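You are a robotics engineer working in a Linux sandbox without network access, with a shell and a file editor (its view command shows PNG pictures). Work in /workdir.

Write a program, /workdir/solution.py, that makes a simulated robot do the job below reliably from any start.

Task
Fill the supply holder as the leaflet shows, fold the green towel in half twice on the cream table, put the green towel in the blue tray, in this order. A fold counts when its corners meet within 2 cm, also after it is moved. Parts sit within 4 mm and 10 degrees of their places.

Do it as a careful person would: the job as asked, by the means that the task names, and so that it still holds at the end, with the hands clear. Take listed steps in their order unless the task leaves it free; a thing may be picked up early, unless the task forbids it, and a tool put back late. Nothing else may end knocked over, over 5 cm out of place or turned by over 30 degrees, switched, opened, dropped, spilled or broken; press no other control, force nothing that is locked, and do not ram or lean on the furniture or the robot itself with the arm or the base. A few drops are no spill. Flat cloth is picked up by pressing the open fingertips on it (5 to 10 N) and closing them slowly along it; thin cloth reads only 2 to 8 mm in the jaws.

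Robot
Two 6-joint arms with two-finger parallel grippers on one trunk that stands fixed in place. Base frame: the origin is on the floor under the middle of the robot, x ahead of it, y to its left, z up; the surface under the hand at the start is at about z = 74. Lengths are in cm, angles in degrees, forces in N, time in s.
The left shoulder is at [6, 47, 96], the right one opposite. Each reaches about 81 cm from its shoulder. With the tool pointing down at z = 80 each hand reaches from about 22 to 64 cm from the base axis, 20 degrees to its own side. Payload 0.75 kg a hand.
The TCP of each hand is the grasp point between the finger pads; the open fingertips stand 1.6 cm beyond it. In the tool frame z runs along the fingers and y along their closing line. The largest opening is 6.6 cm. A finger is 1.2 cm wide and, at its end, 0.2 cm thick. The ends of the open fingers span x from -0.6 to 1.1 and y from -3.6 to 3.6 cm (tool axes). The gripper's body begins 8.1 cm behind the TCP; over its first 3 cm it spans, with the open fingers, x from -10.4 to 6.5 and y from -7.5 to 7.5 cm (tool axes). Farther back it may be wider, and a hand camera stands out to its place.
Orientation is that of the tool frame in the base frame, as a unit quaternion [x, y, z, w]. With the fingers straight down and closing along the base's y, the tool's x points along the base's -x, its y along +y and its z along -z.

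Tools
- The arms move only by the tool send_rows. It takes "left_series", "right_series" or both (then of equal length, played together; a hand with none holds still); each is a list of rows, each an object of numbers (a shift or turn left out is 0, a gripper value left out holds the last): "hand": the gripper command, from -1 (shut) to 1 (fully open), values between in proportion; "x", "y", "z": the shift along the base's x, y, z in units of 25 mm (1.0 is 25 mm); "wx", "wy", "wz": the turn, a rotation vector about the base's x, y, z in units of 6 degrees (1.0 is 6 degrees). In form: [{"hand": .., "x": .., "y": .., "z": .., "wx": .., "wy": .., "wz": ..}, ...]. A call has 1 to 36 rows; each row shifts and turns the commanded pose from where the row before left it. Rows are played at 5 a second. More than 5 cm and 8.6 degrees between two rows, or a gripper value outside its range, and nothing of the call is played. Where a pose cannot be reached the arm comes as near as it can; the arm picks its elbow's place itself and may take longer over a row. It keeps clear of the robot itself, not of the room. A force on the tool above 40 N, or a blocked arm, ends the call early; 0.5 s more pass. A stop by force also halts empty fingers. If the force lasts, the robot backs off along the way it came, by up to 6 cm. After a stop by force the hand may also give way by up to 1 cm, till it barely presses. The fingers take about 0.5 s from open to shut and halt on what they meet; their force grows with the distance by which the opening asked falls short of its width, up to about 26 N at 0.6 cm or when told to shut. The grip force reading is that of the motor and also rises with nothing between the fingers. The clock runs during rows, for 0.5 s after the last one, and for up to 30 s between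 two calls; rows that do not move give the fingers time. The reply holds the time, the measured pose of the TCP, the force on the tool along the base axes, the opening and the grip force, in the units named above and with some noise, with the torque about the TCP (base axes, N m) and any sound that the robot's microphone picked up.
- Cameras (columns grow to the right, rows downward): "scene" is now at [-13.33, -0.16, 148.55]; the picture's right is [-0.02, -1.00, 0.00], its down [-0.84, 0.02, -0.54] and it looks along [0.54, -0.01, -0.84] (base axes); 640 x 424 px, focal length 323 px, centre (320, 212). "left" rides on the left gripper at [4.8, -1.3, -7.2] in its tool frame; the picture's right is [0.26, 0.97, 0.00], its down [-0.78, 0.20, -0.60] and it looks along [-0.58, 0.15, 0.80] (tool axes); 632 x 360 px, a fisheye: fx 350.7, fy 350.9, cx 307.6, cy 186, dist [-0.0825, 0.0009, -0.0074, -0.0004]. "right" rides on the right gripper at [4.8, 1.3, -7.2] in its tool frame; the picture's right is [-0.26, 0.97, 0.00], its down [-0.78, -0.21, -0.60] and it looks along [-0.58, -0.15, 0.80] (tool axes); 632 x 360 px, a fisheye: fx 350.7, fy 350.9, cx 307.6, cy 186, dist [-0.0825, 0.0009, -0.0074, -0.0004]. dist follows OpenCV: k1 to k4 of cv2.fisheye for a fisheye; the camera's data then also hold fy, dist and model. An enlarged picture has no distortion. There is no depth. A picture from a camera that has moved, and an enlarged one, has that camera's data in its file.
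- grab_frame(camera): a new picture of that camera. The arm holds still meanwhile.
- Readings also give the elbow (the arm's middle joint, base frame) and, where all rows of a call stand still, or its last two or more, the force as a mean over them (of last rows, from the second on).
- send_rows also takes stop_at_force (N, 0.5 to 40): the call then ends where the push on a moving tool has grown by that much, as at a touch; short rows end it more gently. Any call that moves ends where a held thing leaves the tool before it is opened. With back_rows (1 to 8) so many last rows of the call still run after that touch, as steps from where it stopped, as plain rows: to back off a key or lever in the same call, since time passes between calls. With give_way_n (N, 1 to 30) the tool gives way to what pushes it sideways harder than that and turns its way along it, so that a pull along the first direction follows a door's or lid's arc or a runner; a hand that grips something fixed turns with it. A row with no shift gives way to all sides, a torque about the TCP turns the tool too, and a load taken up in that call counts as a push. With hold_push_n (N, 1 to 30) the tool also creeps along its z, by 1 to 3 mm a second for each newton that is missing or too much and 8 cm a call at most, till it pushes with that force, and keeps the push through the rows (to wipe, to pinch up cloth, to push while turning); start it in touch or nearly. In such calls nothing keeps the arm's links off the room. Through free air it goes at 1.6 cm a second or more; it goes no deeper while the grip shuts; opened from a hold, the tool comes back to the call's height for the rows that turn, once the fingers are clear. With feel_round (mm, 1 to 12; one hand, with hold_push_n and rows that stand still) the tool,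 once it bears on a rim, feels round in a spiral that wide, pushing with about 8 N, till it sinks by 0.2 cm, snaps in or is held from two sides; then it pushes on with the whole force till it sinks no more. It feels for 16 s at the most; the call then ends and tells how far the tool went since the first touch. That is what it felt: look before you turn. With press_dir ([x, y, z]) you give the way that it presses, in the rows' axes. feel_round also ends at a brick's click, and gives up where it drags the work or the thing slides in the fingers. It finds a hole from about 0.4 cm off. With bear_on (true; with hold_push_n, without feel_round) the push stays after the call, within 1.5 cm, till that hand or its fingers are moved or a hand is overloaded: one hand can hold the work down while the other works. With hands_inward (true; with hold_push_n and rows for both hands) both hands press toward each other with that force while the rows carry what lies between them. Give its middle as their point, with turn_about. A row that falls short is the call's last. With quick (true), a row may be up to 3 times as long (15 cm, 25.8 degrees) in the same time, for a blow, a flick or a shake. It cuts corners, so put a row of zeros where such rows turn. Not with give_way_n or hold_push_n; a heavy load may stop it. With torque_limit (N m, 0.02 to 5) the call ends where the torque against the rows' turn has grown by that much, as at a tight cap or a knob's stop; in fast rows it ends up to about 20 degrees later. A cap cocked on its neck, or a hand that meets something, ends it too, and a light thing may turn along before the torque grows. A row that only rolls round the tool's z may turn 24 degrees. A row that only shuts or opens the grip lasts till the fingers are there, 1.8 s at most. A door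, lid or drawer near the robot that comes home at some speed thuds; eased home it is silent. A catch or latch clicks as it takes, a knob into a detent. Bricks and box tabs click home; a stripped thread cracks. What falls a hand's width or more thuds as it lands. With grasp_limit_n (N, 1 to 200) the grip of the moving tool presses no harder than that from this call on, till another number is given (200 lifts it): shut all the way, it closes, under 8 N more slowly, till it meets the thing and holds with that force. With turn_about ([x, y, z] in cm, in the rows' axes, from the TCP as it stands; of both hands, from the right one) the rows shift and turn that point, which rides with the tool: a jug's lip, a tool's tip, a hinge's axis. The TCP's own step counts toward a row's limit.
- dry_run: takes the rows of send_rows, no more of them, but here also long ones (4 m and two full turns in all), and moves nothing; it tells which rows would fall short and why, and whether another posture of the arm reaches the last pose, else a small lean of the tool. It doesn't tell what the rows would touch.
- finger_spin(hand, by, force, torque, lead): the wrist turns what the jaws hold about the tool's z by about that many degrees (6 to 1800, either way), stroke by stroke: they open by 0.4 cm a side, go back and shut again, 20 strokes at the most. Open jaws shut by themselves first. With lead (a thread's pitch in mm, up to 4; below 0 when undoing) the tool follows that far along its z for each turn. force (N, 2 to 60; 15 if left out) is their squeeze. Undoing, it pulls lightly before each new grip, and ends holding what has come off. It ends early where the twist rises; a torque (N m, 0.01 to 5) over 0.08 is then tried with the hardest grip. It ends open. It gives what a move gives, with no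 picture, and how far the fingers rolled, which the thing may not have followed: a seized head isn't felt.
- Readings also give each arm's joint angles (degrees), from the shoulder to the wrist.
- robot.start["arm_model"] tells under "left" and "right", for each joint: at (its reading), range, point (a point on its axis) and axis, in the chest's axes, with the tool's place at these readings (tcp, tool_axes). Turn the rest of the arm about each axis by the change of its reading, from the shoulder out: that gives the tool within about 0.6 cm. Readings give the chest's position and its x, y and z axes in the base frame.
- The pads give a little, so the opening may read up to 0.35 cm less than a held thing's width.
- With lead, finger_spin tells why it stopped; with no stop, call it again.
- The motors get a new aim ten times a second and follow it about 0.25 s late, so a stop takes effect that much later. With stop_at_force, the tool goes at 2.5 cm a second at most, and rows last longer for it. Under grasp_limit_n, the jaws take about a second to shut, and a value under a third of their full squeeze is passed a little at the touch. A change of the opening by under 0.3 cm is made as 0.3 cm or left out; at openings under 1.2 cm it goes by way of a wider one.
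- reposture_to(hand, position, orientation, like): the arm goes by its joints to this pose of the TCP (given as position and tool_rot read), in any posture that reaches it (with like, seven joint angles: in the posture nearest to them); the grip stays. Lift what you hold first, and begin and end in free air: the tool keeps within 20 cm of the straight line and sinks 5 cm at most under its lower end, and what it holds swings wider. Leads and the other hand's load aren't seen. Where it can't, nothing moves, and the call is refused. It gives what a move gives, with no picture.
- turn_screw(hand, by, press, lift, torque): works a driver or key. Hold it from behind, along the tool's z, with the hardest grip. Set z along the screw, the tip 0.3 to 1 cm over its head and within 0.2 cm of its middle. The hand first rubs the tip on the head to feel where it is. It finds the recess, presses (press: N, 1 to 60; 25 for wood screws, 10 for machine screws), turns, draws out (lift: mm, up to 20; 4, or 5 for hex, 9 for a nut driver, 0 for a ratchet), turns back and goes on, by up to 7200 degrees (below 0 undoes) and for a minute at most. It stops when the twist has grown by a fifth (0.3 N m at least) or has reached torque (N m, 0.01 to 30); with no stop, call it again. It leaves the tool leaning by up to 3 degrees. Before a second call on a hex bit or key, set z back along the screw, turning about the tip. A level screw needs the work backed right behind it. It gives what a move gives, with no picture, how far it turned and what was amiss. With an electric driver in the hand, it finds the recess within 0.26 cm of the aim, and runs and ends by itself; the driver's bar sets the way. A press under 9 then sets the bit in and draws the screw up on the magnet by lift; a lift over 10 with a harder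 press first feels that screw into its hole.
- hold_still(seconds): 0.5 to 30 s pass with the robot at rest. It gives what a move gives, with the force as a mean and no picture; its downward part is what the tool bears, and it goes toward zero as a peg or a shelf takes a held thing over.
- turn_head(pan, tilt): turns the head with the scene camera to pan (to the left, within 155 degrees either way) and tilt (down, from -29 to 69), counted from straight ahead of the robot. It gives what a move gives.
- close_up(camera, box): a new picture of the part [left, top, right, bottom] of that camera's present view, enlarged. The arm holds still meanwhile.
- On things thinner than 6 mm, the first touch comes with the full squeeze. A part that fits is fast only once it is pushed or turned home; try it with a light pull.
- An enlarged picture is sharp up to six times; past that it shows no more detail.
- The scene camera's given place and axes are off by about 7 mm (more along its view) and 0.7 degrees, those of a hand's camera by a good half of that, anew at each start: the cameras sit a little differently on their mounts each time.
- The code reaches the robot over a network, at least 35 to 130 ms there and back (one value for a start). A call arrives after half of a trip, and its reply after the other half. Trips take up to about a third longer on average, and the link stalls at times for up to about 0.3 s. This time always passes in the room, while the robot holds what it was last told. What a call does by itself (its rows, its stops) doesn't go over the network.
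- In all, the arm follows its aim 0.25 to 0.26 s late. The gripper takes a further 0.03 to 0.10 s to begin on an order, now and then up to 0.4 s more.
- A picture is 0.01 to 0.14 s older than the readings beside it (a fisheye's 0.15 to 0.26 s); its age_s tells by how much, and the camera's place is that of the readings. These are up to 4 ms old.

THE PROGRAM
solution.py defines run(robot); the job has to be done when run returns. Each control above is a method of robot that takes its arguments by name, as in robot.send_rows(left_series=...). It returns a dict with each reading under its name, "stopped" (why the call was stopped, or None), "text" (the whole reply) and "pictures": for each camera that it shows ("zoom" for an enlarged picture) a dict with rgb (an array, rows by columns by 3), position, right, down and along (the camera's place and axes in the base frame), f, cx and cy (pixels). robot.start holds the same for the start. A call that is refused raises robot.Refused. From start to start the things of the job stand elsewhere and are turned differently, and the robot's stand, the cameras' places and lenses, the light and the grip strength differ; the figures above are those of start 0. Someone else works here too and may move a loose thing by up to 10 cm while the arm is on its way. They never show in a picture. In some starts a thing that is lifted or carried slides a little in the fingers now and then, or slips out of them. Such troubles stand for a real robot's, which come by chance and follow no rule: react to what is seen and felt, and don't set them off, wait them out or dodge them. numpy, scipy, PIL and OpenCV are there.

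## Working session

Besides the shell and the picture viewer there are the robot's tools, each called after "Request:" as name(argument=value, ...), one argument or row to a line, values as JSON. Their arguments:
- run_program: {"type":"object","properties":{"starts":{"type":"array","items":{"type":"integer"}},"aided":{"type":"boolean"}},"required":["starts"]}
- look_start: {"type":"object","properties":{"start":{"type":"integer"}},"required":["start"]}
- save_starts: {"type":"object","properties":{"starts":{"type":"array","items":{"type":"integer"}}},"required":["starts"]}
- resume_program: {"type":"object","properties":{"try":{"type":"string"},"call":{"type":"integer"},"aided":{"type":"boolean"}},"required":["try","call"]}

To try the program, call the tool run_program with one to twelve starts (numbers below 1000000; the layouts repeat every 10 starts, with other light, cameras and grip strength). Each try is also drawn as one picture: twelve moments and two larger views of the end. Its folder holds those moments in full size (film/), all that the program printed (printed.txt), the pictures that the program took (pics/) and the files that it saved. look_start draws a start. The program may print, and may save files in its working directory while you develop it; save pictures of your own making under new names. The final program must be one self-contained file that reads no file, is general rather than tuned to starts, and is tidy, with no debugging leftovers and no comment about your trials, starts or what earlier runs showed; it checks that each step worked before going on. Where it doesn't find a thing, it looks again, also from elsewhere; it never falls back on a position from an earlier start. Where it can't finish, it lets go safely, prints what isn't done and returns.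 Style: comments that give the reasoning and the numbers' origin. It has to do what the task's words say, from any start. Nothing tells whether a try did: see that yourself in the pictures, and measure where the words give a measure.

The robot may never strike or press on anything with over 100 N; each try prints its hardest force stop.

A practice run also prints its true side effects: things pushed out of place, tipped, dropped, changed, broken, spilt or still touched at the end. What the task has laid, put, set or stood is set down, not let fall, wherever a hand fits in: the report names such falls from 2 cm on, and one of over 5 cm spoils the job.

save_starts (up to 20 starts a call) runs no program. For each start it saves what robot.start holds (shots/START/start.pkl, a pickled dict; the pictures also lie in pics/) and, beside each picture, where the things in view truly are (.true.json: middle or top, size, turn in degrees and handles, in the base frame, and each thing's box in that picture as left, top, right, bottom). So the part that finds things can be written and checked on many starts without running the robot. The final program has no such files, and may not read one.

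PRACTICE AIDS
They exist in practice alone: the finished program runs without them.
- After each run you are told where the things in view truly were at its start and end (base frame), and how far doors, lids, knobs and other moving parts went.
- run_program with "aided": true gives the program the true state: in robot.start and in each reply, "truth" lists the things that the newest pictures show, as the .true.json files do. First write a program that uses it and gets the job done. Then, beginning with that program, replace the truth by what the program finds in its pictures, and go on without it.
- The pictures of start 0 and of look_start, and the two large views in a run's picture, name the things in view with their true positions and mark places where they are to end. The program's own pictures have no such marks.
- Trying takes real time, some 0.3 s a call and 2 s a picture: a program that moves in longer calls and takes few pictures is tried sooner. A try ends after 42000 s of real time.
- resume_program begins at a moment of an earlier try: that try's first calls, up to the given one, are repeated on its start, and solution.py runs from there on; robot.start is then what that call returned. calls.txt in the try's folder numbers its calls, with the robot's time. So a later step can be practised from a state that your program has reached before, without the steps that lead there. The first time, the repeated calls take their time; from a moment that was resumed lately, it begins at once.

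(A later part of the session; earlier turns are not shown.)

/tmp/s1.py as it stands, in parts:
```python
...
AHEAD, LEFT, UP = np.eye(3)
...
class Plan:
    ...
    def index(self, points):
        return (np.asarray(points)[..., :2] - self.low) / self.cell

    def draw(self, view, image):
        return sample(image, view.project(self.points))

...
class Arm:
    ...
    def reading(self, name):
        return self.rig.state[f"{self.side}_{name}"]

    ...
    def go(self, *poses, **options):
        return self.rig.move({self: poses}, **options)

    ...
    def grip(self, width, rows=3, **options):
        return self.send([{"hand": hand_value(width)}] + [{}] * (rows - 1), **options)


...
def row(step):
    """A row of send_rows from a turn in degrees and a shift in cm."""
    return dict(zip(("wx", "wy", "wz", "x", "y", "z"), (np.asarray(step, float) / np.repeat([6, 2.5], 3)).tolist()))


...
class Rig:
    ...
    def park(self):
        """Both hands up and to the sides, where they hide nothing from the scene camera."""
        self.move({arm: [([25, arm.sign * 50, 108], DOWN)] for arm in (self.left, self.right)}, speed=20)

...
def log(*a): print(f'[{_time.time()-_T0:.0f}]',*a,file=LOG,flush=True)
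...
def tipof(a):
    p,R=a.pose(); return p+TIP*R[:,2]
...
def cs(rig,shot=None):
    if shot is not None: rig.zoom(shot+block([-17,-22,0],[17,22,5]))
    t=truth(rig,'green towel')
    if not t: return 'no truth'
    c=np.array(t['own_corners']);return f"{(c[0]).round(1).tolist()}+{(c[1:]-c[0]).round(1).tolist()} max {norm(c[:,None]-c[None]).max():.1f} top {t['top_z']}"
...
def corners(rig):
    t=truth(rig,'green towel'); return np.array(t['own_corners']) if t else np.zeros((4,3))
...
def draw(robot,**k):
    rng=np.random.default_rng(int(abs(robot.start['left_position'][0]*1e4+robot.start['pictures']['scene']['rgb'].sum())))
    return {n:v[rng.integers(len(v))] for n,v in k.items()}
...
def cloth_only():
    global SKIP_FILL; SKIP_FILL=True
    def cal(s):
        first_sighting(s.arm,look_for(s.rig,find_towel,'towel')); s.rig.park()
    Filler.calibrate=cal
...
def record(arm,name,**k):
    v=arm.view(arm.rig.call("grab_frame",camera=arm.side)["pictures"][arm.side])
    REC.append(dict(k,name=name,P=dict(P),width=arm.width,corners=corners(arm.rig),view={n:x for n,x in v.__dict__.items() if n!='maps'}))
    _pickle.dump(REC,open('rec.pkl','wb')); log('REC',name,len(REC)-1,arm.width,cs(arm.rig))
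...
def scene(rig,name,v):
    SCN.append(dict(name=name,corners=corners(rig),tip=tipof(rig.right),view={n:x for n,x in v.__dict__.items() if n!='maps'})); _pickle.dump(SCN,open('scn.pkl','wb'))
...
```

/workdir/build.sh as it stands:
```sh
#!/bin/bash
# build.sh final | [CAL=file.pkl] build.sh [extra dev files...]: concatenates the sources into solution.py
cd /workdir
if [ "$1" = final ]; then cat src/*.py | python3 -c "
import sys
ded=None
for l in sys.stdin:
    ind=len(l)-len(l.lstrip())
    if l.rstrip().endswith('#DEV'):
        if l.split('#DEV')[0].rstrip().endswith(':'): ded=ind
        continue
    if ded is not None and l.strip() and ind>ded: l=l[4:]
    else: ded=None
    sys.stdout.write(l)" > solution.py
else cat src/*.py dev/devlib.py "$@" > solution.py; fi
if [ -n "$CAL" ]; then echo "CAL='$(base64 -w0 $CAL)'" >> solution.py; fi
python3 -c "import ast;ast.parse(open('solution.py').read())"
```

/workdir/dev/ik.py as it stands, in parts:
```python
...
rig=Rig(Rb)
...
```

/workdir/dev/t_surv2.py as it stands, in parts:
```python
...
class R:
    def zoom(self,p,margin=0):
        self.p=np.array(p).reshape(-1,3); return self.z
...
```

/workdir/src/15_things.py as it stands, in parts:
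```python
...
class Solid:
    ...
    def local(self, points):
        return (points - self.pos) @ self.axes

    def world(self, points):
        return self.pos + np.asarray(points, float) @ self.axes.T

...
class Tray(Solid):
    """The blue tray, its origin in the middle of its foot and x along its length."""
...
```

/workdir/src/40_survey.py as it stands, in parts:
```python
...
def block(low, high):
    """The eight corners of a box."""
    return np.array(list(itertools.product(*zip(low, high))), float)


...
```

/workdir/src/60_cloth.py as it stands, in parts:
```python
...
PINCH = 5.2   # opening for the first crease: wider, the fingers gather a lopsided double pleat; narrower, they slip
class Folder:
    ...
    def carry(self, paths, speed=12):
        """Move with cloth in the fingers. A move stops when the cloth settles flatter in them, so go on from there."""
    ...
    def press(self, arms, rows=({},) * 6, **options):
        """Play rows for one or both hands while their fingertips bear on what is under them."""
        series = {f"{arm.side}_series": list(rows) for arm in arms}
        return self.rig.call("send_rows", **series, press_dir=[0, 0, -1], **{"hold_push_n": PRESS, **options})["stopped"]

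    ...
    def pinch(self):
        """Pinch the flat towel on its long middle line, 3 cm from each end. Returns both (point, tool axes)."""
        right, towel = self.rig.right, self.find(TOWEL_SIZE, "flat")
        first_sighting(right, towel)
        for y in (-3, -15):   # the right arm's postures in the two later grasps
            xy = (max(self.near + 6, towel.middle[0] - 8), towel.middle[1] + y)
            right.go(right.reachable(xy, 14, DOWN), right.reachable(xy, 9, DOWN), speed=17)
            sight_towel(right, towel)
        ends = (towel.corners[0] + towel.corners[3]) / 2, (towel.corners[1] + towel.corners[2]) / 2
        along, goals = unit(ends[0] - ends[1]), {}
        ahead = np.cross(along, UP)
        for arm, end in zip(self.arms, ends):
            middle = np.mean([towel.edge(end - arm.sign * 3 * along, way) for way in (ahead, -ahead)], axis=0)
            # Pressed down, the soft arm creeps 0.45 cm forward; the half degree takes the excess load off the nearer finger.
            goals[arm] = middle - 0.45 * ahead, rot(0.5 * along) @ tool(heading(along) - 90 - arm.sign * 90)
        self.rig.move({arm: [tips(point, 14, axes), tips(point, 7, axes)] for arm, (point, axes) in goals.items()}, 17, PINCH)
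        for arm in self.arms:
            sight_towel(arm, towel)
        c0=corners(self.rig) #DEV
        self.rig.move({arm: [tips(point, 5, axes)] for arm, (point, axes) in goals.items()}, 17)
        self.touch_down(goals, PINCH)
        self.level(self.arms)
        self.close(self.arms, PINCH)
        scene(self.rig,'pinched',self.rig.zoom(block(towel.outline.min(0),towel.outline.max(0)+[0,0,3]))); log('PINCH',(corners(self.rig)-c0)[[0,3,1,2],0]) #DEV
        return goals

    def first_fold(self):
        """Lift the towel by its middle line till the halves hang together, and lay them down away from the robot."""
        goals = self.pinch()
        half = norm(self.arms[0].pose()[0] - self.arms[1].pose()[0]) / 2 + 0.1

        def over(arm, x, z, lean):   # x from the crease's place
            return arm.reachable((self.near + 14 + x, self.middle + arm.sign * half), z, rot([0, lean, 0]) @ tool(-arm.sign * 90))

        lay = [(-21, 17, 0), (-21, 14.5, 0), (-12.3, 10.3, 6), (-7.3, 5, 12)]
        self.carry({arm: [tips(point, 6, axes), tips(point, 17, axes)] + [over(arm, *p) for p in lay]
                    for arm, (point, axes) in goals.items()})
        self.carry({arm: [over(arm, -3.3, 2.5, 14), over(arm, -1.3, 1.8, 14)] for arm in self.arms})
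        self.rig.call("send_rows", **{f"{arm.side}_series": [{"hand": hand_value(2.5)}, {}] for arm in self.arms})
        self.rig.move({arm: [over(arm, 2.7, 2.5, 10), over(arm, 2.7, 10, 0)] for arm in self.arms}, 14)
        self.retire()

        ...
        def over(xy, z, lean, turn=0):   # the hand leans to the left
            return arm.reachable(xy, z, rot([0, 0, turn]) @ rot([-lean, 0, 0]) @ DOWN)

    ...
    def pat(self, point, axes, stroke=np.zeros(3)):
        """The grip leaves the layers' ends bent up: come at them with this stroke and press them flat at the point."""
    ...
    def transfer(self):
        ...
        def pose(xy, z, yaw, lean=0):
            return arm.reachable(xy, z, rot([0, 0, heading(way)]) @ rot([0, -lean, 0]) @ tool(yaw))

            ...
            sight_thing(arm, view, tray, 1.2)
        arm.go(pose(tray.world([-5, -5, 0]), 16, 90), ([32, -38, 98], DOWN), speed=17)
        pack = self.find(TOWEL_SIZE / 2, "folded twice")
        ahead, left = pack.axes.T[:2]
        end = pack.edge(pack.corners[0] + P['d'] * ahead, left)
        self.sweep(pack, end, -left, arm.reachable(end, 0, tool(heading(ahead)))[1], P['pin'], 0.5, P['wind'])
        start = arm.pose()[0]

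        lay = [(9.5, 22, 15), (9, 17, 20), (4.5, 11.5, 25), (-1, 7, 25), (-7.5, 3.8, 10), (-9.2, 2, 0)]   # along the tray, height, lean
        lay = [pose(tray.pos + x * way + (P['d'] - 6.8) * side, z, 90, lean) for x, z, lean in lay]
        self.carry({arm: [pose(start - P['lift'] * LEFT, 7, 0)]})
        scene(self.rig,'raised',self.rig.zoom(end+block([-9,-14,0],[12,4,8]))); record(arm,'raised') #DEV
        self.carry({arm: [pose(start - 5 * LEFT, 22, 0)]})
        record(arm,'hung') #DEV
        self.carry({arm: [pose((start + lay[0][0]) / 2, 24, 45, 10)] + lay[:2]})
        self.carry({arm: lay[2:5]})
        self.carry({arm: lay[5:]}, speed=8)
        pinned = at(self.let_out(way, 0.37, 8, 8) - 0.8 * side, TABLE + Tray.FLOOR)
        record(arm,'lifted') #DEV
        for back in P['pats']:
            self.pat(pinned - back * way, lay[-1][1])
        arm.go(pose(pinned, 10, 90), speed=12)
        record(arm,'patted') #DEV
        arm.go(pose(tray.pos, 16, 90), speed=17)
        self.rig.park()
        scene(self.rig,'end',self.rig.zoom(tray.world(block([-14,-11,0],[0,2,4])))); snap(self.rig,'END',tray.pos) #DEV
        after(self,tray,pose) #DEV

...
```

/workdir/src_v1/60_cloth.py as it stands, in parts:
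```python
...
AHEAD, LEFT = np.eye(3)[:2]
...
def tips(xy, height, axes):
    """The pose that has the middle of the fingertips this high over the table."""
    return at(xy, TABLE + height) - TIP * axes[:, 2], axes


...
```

```bash
cd /workdir
cp src/60_cloth.py dev/cloth_079.py
python3 - <<'E'
s=open('src/60_cloth.py').read()
s=s.replace("end - arm.sign * 3 * along, way)","end - arm.sign * P['inset'] * along, way)").replace("middle - 0.45 * ahead","middle - (0.1 + 0.1 * arm.sign) * ahead")
s=s.replace('''        self.carry({arm: [tips(point, 6, axes), tips(point, 17, axes)] + [over(arm, *p) for p in lay]
                    for arm, (point, axes) in goals.items()})
''','''        self.carry({arm: [tips(point, 6, axes), tips(point, 17, axes)] for arm, (point, axes) in goals.items()})
        scene(self.rig,'hanging',self.rig.zoom(np.mean([g[0] for g in goals.values()],0)+block([-6,-22,0],[6,22,19]))); c=corners(self.rig); log('HANG',c[3]-c[0],c[2]-c[1],[a.width for a in self.arms]) #DEV
        self.carry({arm: [over(arm, *p) for p in lay] for arm in self.arms})
''')
a=s.index("        lay = [(9.5, 22, 15)"); b=s.index("        arm.go(pose(tray.pos, 16, 90), speed=17)\n        self.rig.park()")
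s=s[:a]+'''        lay = [(19, 22, 15), (18.5, 17, 20), (14, 11.5, 25), (8.5, 7.5, 25), (3, 5.8, 10), (0, 4.8, 0)]   # along the tray, height, lean
        lay = [pose(tray.pos + (x - P['out']) * way + (P['d'] - 6.8) * side, z, 90, lean) for x, z, lean in lay]
        self.carry({arm: [pose(start, 7, 0)]})
        scene(self.rig,'raised',self.rig.zoom(end+block([-9,-14,0],[12,4,8]))); record(arm,'raised') #DEV
        self.carry({arm: [pose(start - 5 * LEFT, 22, 0)]})
        self.carry({arm: [pose((start + lay[0][0]) / 2, 24, 45, 10)] + lay[:2]})
        self.carry({arm: lay[2:5]})
        self.carry({arm: lay[5:]}, speed=8)
        record(arm,'over'); log('  over',tray.local(tipof(arm))) #DEV
        arm.grip(3, rows=4)
        tcp, axes = arm.pose()
        arm.go((tcp + 7 * UP, axes), speed=12)
        record(arm,'let go'); scene(self.rig,'let go',self.rig.zoom(tray.world(block([-21,-11,0],[8,10,6])))) #DEV
        spot = tray.world([-6, -2.5, 0])
        arm.go(pose(spot, 11, 90), pose(spot, 4, 90), speed=17, opening=0)
        arm.go(pose(spot, 1.8, 90), speed=6)
        self.press([arm], hold_push_n=5, bear_on=True)
        record(arm,'pinned'); log('  pin',tray.local(tipof(arm)),arm.reading('force')) #DEV
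        self.press([arm], [row(np.r_[0, 0, 0, (P['out'] - 4) / 14 * way])] * 14 + [{}], hold_push_n=5, bear_on=True)
        record(arm,'drawn'); log('  drawn',tray.local(tipof(arm)),arm.reading('force'),self.rig.state['stopped']) #DEV
        tcp, axes = arm.pose()
        arm.go((tcp + 7 * UP, axes), speed=12)
        scene(self.rig,'drawn',self.rig.zoom(tray.world(block([-16,-11,0],[8,10,6])))); log('WIPED',cs(self.rig)) #DEV
        for x in P['pats']:
            self.pat(tray.world([x, -5.1, Tray.FLOOR]), lay[-1][1], -1.5 * way)
        arm.go(pose(tray.world([-6, -5, 0]), 10, 90), speed=12)
        record(arm,'patted') #DEV
'''+s[b:]
open('src/60_cloth.py','w').write(s)
E
cat > dev/exp49.py <<'E'
_run=run
def run(robot):
    global P,PINCH; cloth_only()
    P=draw(robot,out=[14.3,15.5],inset=[2.4,3.0],w=[4.5,4.8],gx=[6.0],xs=[0.],slack=[2.0],short=[4.0],pin2=[5.3],wind2=[0.3],thick2=[0.11],pat=[1.8],d=[2.5],pin=[6.0],wind=[1.5],pats=[(-7.3,-8.6)]); log('VAR',{k:P[k] for k in('out','inset','w')}); PINCH=P['w']
    _run(robot)
E
./build.sh dev/exp49.py && python3 dev/mock.py | tail -3; sed -n 1,40p dev/ik.py
```

```text
All done.
mock ok, calls 144
import sys,pickle,numpy as np
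sys.path.insert(0,'/workdir')
src=''.join(open(f'/workdir/src/{n}').read() for n in ('10_geometry.py','20_robot.py'))
exec(src)
np.set_printoptions(precision=1,suppress=True,linewidth=200)
class Rb: start=pickle.load(open('/workdir/shots/1/start.pkl','rb'))
rig=Rig(Rb)
def tips(p,R): return (np.asarray(p,float)-TIP*R[:,2],R)
def track(arm,poses,show=True):
    ang=np.array(arm.reading('joint angles'),float); p0,R0,_=arm._kinematics(ang); out=[]
    for p1,R1 in poses:
        w=rotvec(R1@R0.T)
        for s in np.linspace(0,1,12)[1:]:
            pos,axes=p0+(p1-p0)*s,rot(w*s)@R0
            for _ in range(30):
                tcp,tool,J=arm._kinematics(ang); miss=np.r_[rotvec(axes@tool.T),pos-tcp]
                if norm(miss)<.05: break
                st=np.linalg.solve(J.T@J+1e-4*np.eye(6),J.T@miss); ang[arm.JOINTS]+=st/max(1,abs(st).max()/10)
        p0,R0=p1,R1; out.append(ang.copy())
        if show: print(p1,ang,round(norm(miss),1))
    return out
if __name__=='__main__':
    for fl in (0,180):
      for xt in (40,55):
        print('flip',fl,xt)
        T=lambda x,y,z,yaw,l=0:tips([x+xt-45,y,74+z],rot([0,0,yaw])@rot([l,0,0])@rot([0,0,fl])@DOWN)
        pre=[T(38,-10,15,-90*(fl>0)+180*(fl>0)*0,0)] if False else []
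        if fl: pre=[tips([38,-10,90],rot([0,0,90])@DOWN)]
        track(rig.right,pre+[T(38,-3,0,0,4),T(46,-16,24,-45,10),T(54,-34,23,-90,15),T(49,-34,12,-90,30),T(44,-34,8,-90,40),T(40,-34,5.5,-90,48)])
```

```bash
cd /workdir && ls && wc -l src/*.py dev/exp49.py && cat src/60_cloth.py
```

```text
build.sh
dev
mont.py
pics
runs
shots
solution.py
src
src_v1
start0
  136 src/10_geometry.py
  304 src/15_things.py
  287 src/20_robot.py
  131 src/30_calib.py
  205 src/40_survey.py
  227 src/50_fill.py
  294 src/60_cloth.py
   37 src/90_main.py
    5 dev/exp49.py
 1626 total

# ---------------------------------------------------------------- folding the towel

LAYER = 0.1   # thickness of the pressed cloth, and what each layer adds twice to the reading of the shut jaws
# Above the usual 5 to 10 N: some of the push is lost to the joints' friction, and both fingers have to bear.
PRESS = 16
PINCH = 5.2   # opening for the first crease: wider, the fingers gather a lopsided double pleat; narrower, they slip


class Folder:
    """Folds the towel and takes it to the tray.

    The cloth is stiff and slippery: held by its corners it curls. So the first fold is made by lifting the
    towel along the crease, and the second by carrying one end of the taut strip over to the other.
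    """

    def __init__(self, rig, table_edge, tray):
        self.rig, self.arms = rig, (rig.left, rig.right)
        self.near = max(table_edge + 2.0, 32.0)   # the folded towel's near side: close to the robot, for its reach
        # Its middle after the first fold, so that a finger fits between its right end and the tray.
        self.middle = np.clip(tray.pos[1] + Tray.HALF[1] + 5 + TOWEL_SIZE[1] / 2, 0, 4)

    def carry(self, paths, speed=12):
        """Move with cloth in the fingers. A move stops when the cloth settles flatter in them, so go on from there."""
        for _ in range(4):
            arm, poses = next(iter(paths.items()))
            points = [arm.pose()[0]] + [pos for pos, _ in poses]
            stopped = self.rig.move(paths, speed)
            here = arm.pose()[0]
            log('  carried',[(a.pose()[0]-p[-1][0],a.width) for a,p in paths.items()],stopped and stopped[:50]) #DEV
            if not stopped and norm(here - points[-1]) < 2.5:
                return
            leg = np.argmin([norm(here - a) + norm(b - here) - norm(b - a) for a, b in zip(points, points[1:])])
            leg = min(leg + (not stopped), len(poses) - 1)   # no stop: that pose was out of reach
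            paths = {arm: poses[leg:] for arm, poses in paths.items()}

    def press(self, arms, rows=({},) * 6, **options):
        """Play rows for one or both hands while their fingertips bear on what is under them."""
        series = {f"{arm.side}_series": list(rows) for arm in arms}
        return self.rig.call("send_rows", **series, press_dir=[0, 0, -1], **{"hold_push_n": PRESS, **options})["stopped"]

    def touch_down(self, goals, opening, **options):
        """Set the fingertips of one or both hands down at these (point, tool axes) and keep them pressed."""
        for height, speed in ((2.2, 8), (1.1, 5)):
            self.rig.move({arm: [tips(point, height, axes)] for arm, (point, axes) in goals.items()}, speed, opening)
            opening = None
        self.press(goals, bear_on=True, **options)

    def level(self, arms):
        """Half a degree of tilt leaves one finger in the air; giving way to the torque brings both to bear."""
        self.press(arms, bear_on=True, give_way_n=3)
        log('  level',[(tipof(a),rotvec(a.pose()[1]@DOWN.T),a.reading('force'),a.reading('ft_torque')) for a in arms]) #DEV

    def close(self, arms, opening, steps=np.zeros((11, 6)), **options):
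        """Shut the pressed fingers slowly, while the hand makes these steps (turn, shift)."""
        rest = list(zip(np.linspace(opening, 0, 12)[1:], steps))
        # The call ends early whenever the pleat gives, as if something had left the fingers: go on from there.
        while rest and self.press(arms, [{"hand": hand_value(w), **row(step)} for w, step in rest] + [{}],
                                  grasp_limit_n=200, **options):
            log('  closing',self.rig.state['stopped'][:60],[a.width for a in arms]) #DEV
            rest = [(w, step) for w, step in rest[1:] if w < max(arm.width for arm in arms) - 0.1]
        self.rig.call("send_rows", **{f"{arm.side}_series": [{"hand": -1}] for arm in arms})
        log('  shut',[(tipof(a),a.width,rotvec(a.pose()[1]@DOWN.T)) for a in arms]) #DEV
        if min(arm.width for arm in arms) < 0.15:
            raise Setback("the fingers have not caught the cloth")

    def sweep(self, seen, edge, inward, axes, pin, thickness, wind):
        """Gather all layers at an edge: the outer finger slides on the bare table and pushes them against the
        inner one, which stands still on them, pin cm from the edge. Pinched from above, only the top layer would come."""
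        arm, across, opening = self.rig.right, np.cross(inward, UP), min(pin + 0.7, FULL)
        tilts = np.minimum(np.degrees(np.arctan2(thickness, np.linspace(opening, 0, 12))), 8)
        def rep(name): #DEV
            t,R,w=tipof(arm),arm.pose()[1],arm.width; e=[t+sg*w/2*R[:,1]*np.sign(R[:,1]@inward) for sg in (1,-1)] #DEV
            log('  SW',name,'w',w,'tilt',round(float(rotvec(R@axes.T)@across),1),'in',round(float((e[0]-edge)@inward),2),'out',round(float((e[1]-edge)@inward),2),'F',round(-(inward@arm.reading('force')),1),arm.reading('force')[2],'T',round(-(across@arm.reading('ft_torque')),2)) #DEV
        point, tilted = edge + inward * (pin - opening / 2), rot(across * tilts[0]) @ axes
        arm.go(tips(point, 5.5, tilted), speed=17, opening=opening)
        check_unmoved(self.rig, seen.view, seen.outline, "green", "towel")
        self.touch_down({arm: (point, tilted)}, opening)
        self.level([arm])
        rep('level'); record(arm,'level',edge=edge,inward=inward) #DEV
        # The soft arm has to be wound up against the outer finger's friction, and tilted to keep that finger down.
        early = wind * (np.arange(11) < 3) / 3
        self.close([arm], opening, [np.r_[across * tilt, inward * (shift - TIP * np.radians(tilt))]
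                                    for tilt, shift in zip(np.diff(tilts) + 2 * early, opening / 22 + early)])
        rep('end'); record(arm,'shut') #DEV

    def let_out(self, way, step, rows, rise):
        """Undo a sweep: the inner finger pins the layers, so that none slips back while the hem unrolls."""
        arm = self.rig.right
        self.press([arm], [{}] * 6, hold_push_n=6, bear_on=True)
        record(arm,'pinned'); log('   tip',tipof(arm),arm.reading('force')) #DEV
        self.press([arm], [{"hand": hand_value(w), **row(np.r_[0, 0, 0, step * way])} for w in np.linspace(1.2, 6.4, rows)] + [{}] * 2,
                   hold_push_n=6, bear_on=True)
        record(arm,'opened'); log('   tip',tipof(arm),arm.reading('force'),self.rig.state['stopped']) #DEV
        tcp, axes = arm.pose()
        arm.go((tcp + 7 * UP, axes), (tcp + rise * UP, axes), speed=15)
        return tcp + TIP * axes[:, 2] + arm.width / 2 * way

    def look(self, low, high):
        """What shows of the towel between these two corners on the table."""
        box = block(at(low, TABLE), at(high, TABLE + 3))
        return Towel(self.rig.zoom(box), box)

    def find(self, size, what):
        """The towel, which should now be about this long along x and y."""
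        towel = look_for(self.rig, find_towel, "the towel")
        log('SEEN',what,towel.size,towel.corners[:,:2].ravel(),cs(self.rig)); keept(towel); scene(self.rig,what,towel.view) #DEV
        if np.abs(towel.size - size).max() > 3.5:
            raise Trouble(f"the towel does not lie {what}: it measures {towel.size[0]:.0f} by {towel.size[1]:.0f} cm")
        return towel

    def pinch(self):
        """Pinch the flat towel on its long middle line, 3 cm from each end. Returns both (point, tool axes)."""
        right, towel = self.rig.right, self.find(TOWEL_SIZE, "flat")
        first_sighting(right, towel)
        for y in (-3, -15):   # the right arm's postures in the two later grasps
            xy = (max(self.near + 6, towel.middle[0] - 8), towel.middle[1] + y)
            right.go(right.reachable(xy, 14, DOWN), right.reachable(xy, 9, DOWN), speed=17)
            sight_towel(right, towel)
        ends = (towel.corners[0] + towel.corners[3]) / 2, (towel.corners[1] + towel.corners[2]) / 2
        along, goals = unit(ends[0] - ends[1]), {}
        ahead = np.cross(along, UP)
        for arm, end in zip(self.arms, ends):
            middle = np.mean([towel.edge(end - arm.sign * P['inset'] * along, way) for way in (ahead, -ahead)], axis=0)
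            # Pressed down, the soft arm creeps 0.45 cm forward; the half degree takes the excess load off the nearer finger.
            goals[arm] = middle - (0.1 + 0.1 * arm.sign) * ahead, rot(0.5 * along) @ tool(heading(along) - 90 - arm.sign * 90)
        self.rig.move({arm: [tips(point, 14, axes), tips(point, 7, axes)] for arm, (point, axes) in goals.items()}, 17, PINCH)
        for arm in self.arms:
            sight_towel(arm, towel)
        c0=corners(self.rig) #DEV
        self.rig.move({arm: [tips(point, 5, axes)] for arm, (point, axes) in goals.items()}, 17)
        self.touch_down(goals, PINCH)
        self.level(self.arms)
        self.close(self.arms, PINCH)
        scene(self.rig,'pinched',self.rig.zoom(block(towel.outline.min(0),towel.outline.max(0)+[0,0,3]))); log('PINCH',(corners(self.rig)-c0)[[0,3,1,2],0]) #DEV
        return goals

    def first_fold(self):
        """Lift the towel by its middle line till the halves hang together, and lay them down away from the robot."""
        goals = self.pinch()
        half = norm(self.arms[0].pose()[0] - self.arms[1].pose()[0]) / 2 + 0.1

        def over(arm, x, z, lean):   # x from the crease's place
            return arm.reachable((self.near + 14 + x, self.middle + arm.sign * half), z, rot([0, lean, 0]) @ tool(-arm.sign * 90))

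        lay = [(-21, 17, 0), (-21, 14.5, 0), (-12.3, 10.3, 6), (-7.3, 5, 12)]
        self.carry({arm: [tips(point, 6, axes), tips(point, 17, axes)] for arm, (point, axes) in goals.items()})
        scene(self.rig,'hanging',self.rig.zoom(np.mean([g[0] for g in goals.values()],0)+block([-6,-22,0],[6,22,19]))); c=corners(self.rig); log('HANG',c[3]-c[0],c[2]-c[1],[a.width for a in self.arms]) #DEV
        self.carry({arm: [over(arm, *p) for p in lay] for arm in self.arms})
        self.carry({arm: [over(arm, -3.3, 2.5, 14), over(arm, -1.3, 1.8, 14)] for arm in self.arms})
        self.rig.call("send_rows", **{f"{arm.side}_series": [{"hand": hand_value(2.5)}, {}] for arm in self.arms})
        self.rig.move({arm: [over(arm, 2.7, 2.5, 10), over(arm, 2.7, 10, 0)] for arm in self.arms}, 14)
        self.retire()

    def retire(self):
        """Park both hands by way of the table's near side, well clear of the holder."""
        self.rig.move({arm: [([32, arm.sign * 38, 98], DOWN)] for arm in self.arms}, 17)
        self.rig.park()

    def smooth_crease(self):
        """The first crease stands as a stiff tube, which would buckle aside in the second fold: press it flatter."""
        strip = self.find(TOWEL_SIZE / [2, 1], "folded once")
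        ahead, left = strip.axes.T[:2]
        self.rig.move({arm: [([32, arm.sign * 38, 98], DOWN)] for arm in self.arms}, 17, FULL)
        for offsets in ((14, -5), (9.5, -9.5), (5, -14)):
            spots = [strip.edge(strip.middle + y * left, -ahead, 3) + 13.2 * ahead for y in offsets]
            goals = {arm: (spot, arm.reachable(spot, 2, tool(heading(ahead)))[1]) for arm, spot in zip(self.arms, spots)}
            above = {arm: [tips(spot, 5, axes)] for arm, (spot, axes) in goals.items()}
            self.rig.move(above, 17)
            self.touch_down(goals, None, hold_push_n=12)
            self.rig.move(above, 12)
        self.retire()

    def second_fold(self):
        """Take the strip's right end, draw it up till the left end lies in the middle, and carry it over to that."""
        arm, strip = self.rig.right, self.find(TOWEL_SIZE / [2, 1], "folded once")
        ahead, left = strip.axes.T[:2]
        # Held in its middle, the end stays flat; held off it, the longer side droops.
        end = strip.edge(strip.edge(strip.corners[1] + 5 * ahead + 4 * left, -ahead) + 6.9 * ahead, -left)
        x = end[0]
        guide, leaning = self.rig.left, rot([-20, 0, 0]) @ DOWN
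        spot = strip.edge(strip.edge(strip.corners[0] + 5 * ahead - 4 * left, -ahead) + P['gx'] * ahead, left) - 4 * left
        self.rig.move({arm: [([32, -38, 98], DOWN)], guide: [([32, 38, 98], DOWN)]}, 17)
        self.sweep(strip, end, left, tool(heading(ahead)), P['pin2'], P['thick2'], P['wind2'])

        def over(xy, z, lean, turn=0):   # the hand leans to the left
            return arm.reachable(xy, z, rot([0, 0, turn]) @ rot([-lean, 0, 0]) @ DOWN)

        guide.go(tips(spot, 12, leaning), tips(spot, 5, leaning), speed=17, opening=0)
        self.touch_down({guide: (spot, leaning)}, None, hold_push_n=6)
        height, x = (guide.pose()[0] + TIP * leaning[:, 2])[2] - TABLE, (spot[0] - P['gx'] + 6.9 + x) / 2 + P['xs']
        log('  guide',tipof(guide)-spot,guide.reading('force')) #DEV
        length = spot[1] - end[1] - P['pin2']
        path = ((12.5, 7, 1.5 + P['slack'], -10), (3.5, 13, 3.8 + P['slack'], -20), (-4, 17, 5.6 + P['slack'], -15))
        self.carry({arm: [over((x, y - length + less), z, lean) for y, z, less, lean in path],
                    guide: [tips((x - 6.9 + P['gx'], y), height, leaning) for y, *_ in path]}, speed=9)
        log('  guided',tipof(guide),guide.reading('force')) #DEV
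        snap(self.rig,'GUIDED',np.array([x,-15,TABLE+4]),17) #DEV
        guide.go(tips((x, -4), 5, leaning), tips((x - 3, 10), 14, leaning), ([32, 38, 98], DOWN), speed=17)
        snap(self.rig,'HUNG',np.array([x,-15,TABLE+4]),17) #DEV
        tail = self.look((x - 13, -8), (x + 12, 8))
        log('dragged',0,cs(self.rig)); log('  seen',tail.corners[:,:2].ravel()); keept(tail) #DEV
        side = [tail.edge(tail.corners[0] + 5 * AHEAD - back * LEFT, -AHEAD, 0.5) for back in (1.5, 7)]
        turn = np.clip(heading(side[0] - side[1]) - 91, -12, 12)   # the towel's own edge runs a degree askew
        ahead, left = rot([0, 0, turn]).T[:2]
        # The held end lands a little beyond the hand's line, and the more so the more the drag has turned the tail.
        end = tail.edge(side[0] + (6.2 - 0.03 * turn) * ahead, left)
        log('  turn',round(turn,1),'end',end) #DEV
        self.carry({arm: [over(end - back * left, z, lean, turn) for back, z, lean in ((19.3, 17, 0), (12.3, 11, 10), (6.9, 5.5, 10))]})
        self.carry({arm: [over(end - P['short'] * left, 1.5, -2, turn)]}, speed=8)
        log('  down',tipof(arm)-end); scene(self.rig,'down',self.rig.zoom(end+block([-9,-14,0],[10,4,3]))) #DEV
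        self.let_out(left, 0.5, 6, 14)
        arm.go(over(end - 22 * LEFT, 14, 0), speed=17, opening=0)
        corner = self.look((x - 13, -8), (x + 12, 8)).corners[0]
        point = at(corner + 1.3 * ahead - P['pat'] * left, TABLE)
        arm.go(*(tips(point - 2 * left, z, DOWN) for z in (7, 4)), speed=17)
        self.pat(point, DOWN, 2 * left)
        arm.go(tips(point, 7, DOWN), speed=12)
        self.rig.park()

    def pat(self, point, axes, stroke=np.zeros(3)):
        """The grip leaves the layers' ends bent up: come at them with this stroke and press them flat at the point."""
        arm, floor = self.rig.right, point[2] - TABLE
        log('  before pat',point,cs(self.rig)) #DEV
        arm.go(tips(point - stroke, floor + 3.5, axes), speed=12, opening=0)
        arm.go(tips(point - stroke, floor + 2.2, axes), tips(point, floor + 1.4, axes), speed=5)
        self.press([arm], hold_push_n=6, bear_on=True)
        log('   pat',tipof(arm)-point,arm.reading('force')); record(arm,'pat') #DEV
        arm.go(tips(point, floor + 3.5, axes), speed=12)

    def transfer(self):
        """Lift the folded towel by its open end and lay it into the tray, drawing it towards the robot."""
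        arm = self.rig.right
        self.find(TOWEL_SIZE / 2, "folded twice")
        savecal(self.rig,edge=self.near-2); before(self) #DEV
        overview = self.rig.zoom(OVERVIEW)
        tray = look_for(self.rig, find_tray, "the tray", overview).levelled()
        way, side = tray.axes.T[:2]
        rim = tray.world(block(at(-Tray.HALF, 0), at(Tray.HALF + [3, 0], 0)))   # its far wall hides 3 cm of table

        def pose(xy, z, yaw, lean=0):
            return arm.reachable(xy, z, rot([0, 0, heading(way)]) @ rot([0, -lean, 0]) @ tool(yaw))

        for z in (14, 7):
            arm.go(pose(tray.world([-5, -5, 0]), z, 90), speed=17)
            view = arm.look()
            check_unmoved(self.rig, overview, rim, "blue", "tray")
            sight_thing(arm, view, tray, 1.2)
        arm.go(pose(tray.world([-5, -5, 0]), 16, 90), ([32, -38, 98], DOWN), speed=17)
        pack = self.find(TOWEL_SIZE / 2, "folded twice")
        ahead, left = pack.axes.T[:2]
        end = pack.edge(pack.corners[0] + P['d'] * ahead, left)
        self.sweep(pack, end, -left, arm.reachable(end, 0, tool(heading(ahead)))[1], P['pin'], 0.5, P['wind'])
        start = arm.pose()[0]

        lay = [(19, 22, 15), (18.5, 17, 20), (14, 11.5, 25), (8.5, 7.5, 25), (3, 5.8, 10), (0, 4.8, 0)]   # along the tray, height, lean
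        lay = [pose(tray.pos + (x - P['out']) * way + (P['d'] - 6.8) * side, z, 90, lean) for x, z, lean in lay]
        self.carry({arm: [pose(start, 7, 0)]})
        scene(self.rig,'raised',self.rig.zoom(end+block([-9,-14,0],[12,4,8]))); record(arm,'raised') #DEV
        self.carry({arm: [pose(start - 5 * LEFT, 22, 0)]})
        self.carry({arm: [pose((start + lay[0][0]) / 2, 24, 45, 10)] + lay[:2]})
        self.carry({arm: lay[2:5]})
        self.carry({arm: lay[5:]}, speed=8)
        record(arm,'over'); log('  over',tray.local(tipof(arm))) #DEV
        arm.grip(3, rows=4)
        tcp, axes = arm.pose()
        arm.go((tcp + 7 * UP, axes), speed=12)
        record(arm,'let go'); scene(self.rig,'let go',self.rig.zoom(tray.world(block([-21,-11,0],[8,10,6])))) #DEV
        spot = tray.world([-6, -2.5, 0])
        arm.go(pose(spot, 11, 90), pose(spot, 4, 90), speed=17, opening=0)
        arm.go(pose(spot, 1.8, 90), speed=6)
        self.press([arm], hold_push_n=5, bear_on=True)
        record(arm,'pinned'); log('  pin',tray.local(tipof(arm)),arm.reading('force')) #DEV
        self.press([arm], [row(np.r_[0, 0, 0, (P['out'] - 4) / 14 * way])] * 14 + [{}], hold_push_n=5, bear_on=True)
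        record(arm,'drawn'); log('  drawn',tray.local(tipof(arm)),arm.reading('force'),self.rig.state['stopped']) #DEV
        tcp, axes = arm.pose()
        arm.go((tcp + 7 * UP, axes), speed=12)
        scene(self.rig,'drawn',self.rig.zoom(tray.world(block([-16,-11,0],[8,10,6])))); log('WIPED',cs(self.rig)) #DEV
        for x in P['pats']:
            self.pat(tray.world([x, -5.1, Tray.FLOOR]), lay[-1][1], -1.5 * way)
        arm.go(pose(tray.world([-6, -5, 0]), 10, 90), speed=12)
        record(arm,'patted') #DEV
        arm.go(pose(tray.pos, 16, 90), speed=17)
        self.rig.park()
        scene(self.rig,'end',self.rig.zoom(tray.world(block([-14,-11,0],[0,2,4])))); snap(self.rig,'END',tray.pos) #DEV
        after(self,tray,pose) #DEV

    def check_stowed(self):
        tray = look_for(self.rig, find_tray, "the tray").levelled()
        towel = look_for(self.rig, find_towel, "the towel")
        inside = np.all(np.abs(tray.local(towel.outline)[:, :2]) < Tray.HALF + [2, 1], axis=1)
        log('STOWED',inside.mean(),towel.size) #DEV
        if inside.mean() < 0.95:
            raise Trouble("the towel does not lie within the tray")
```

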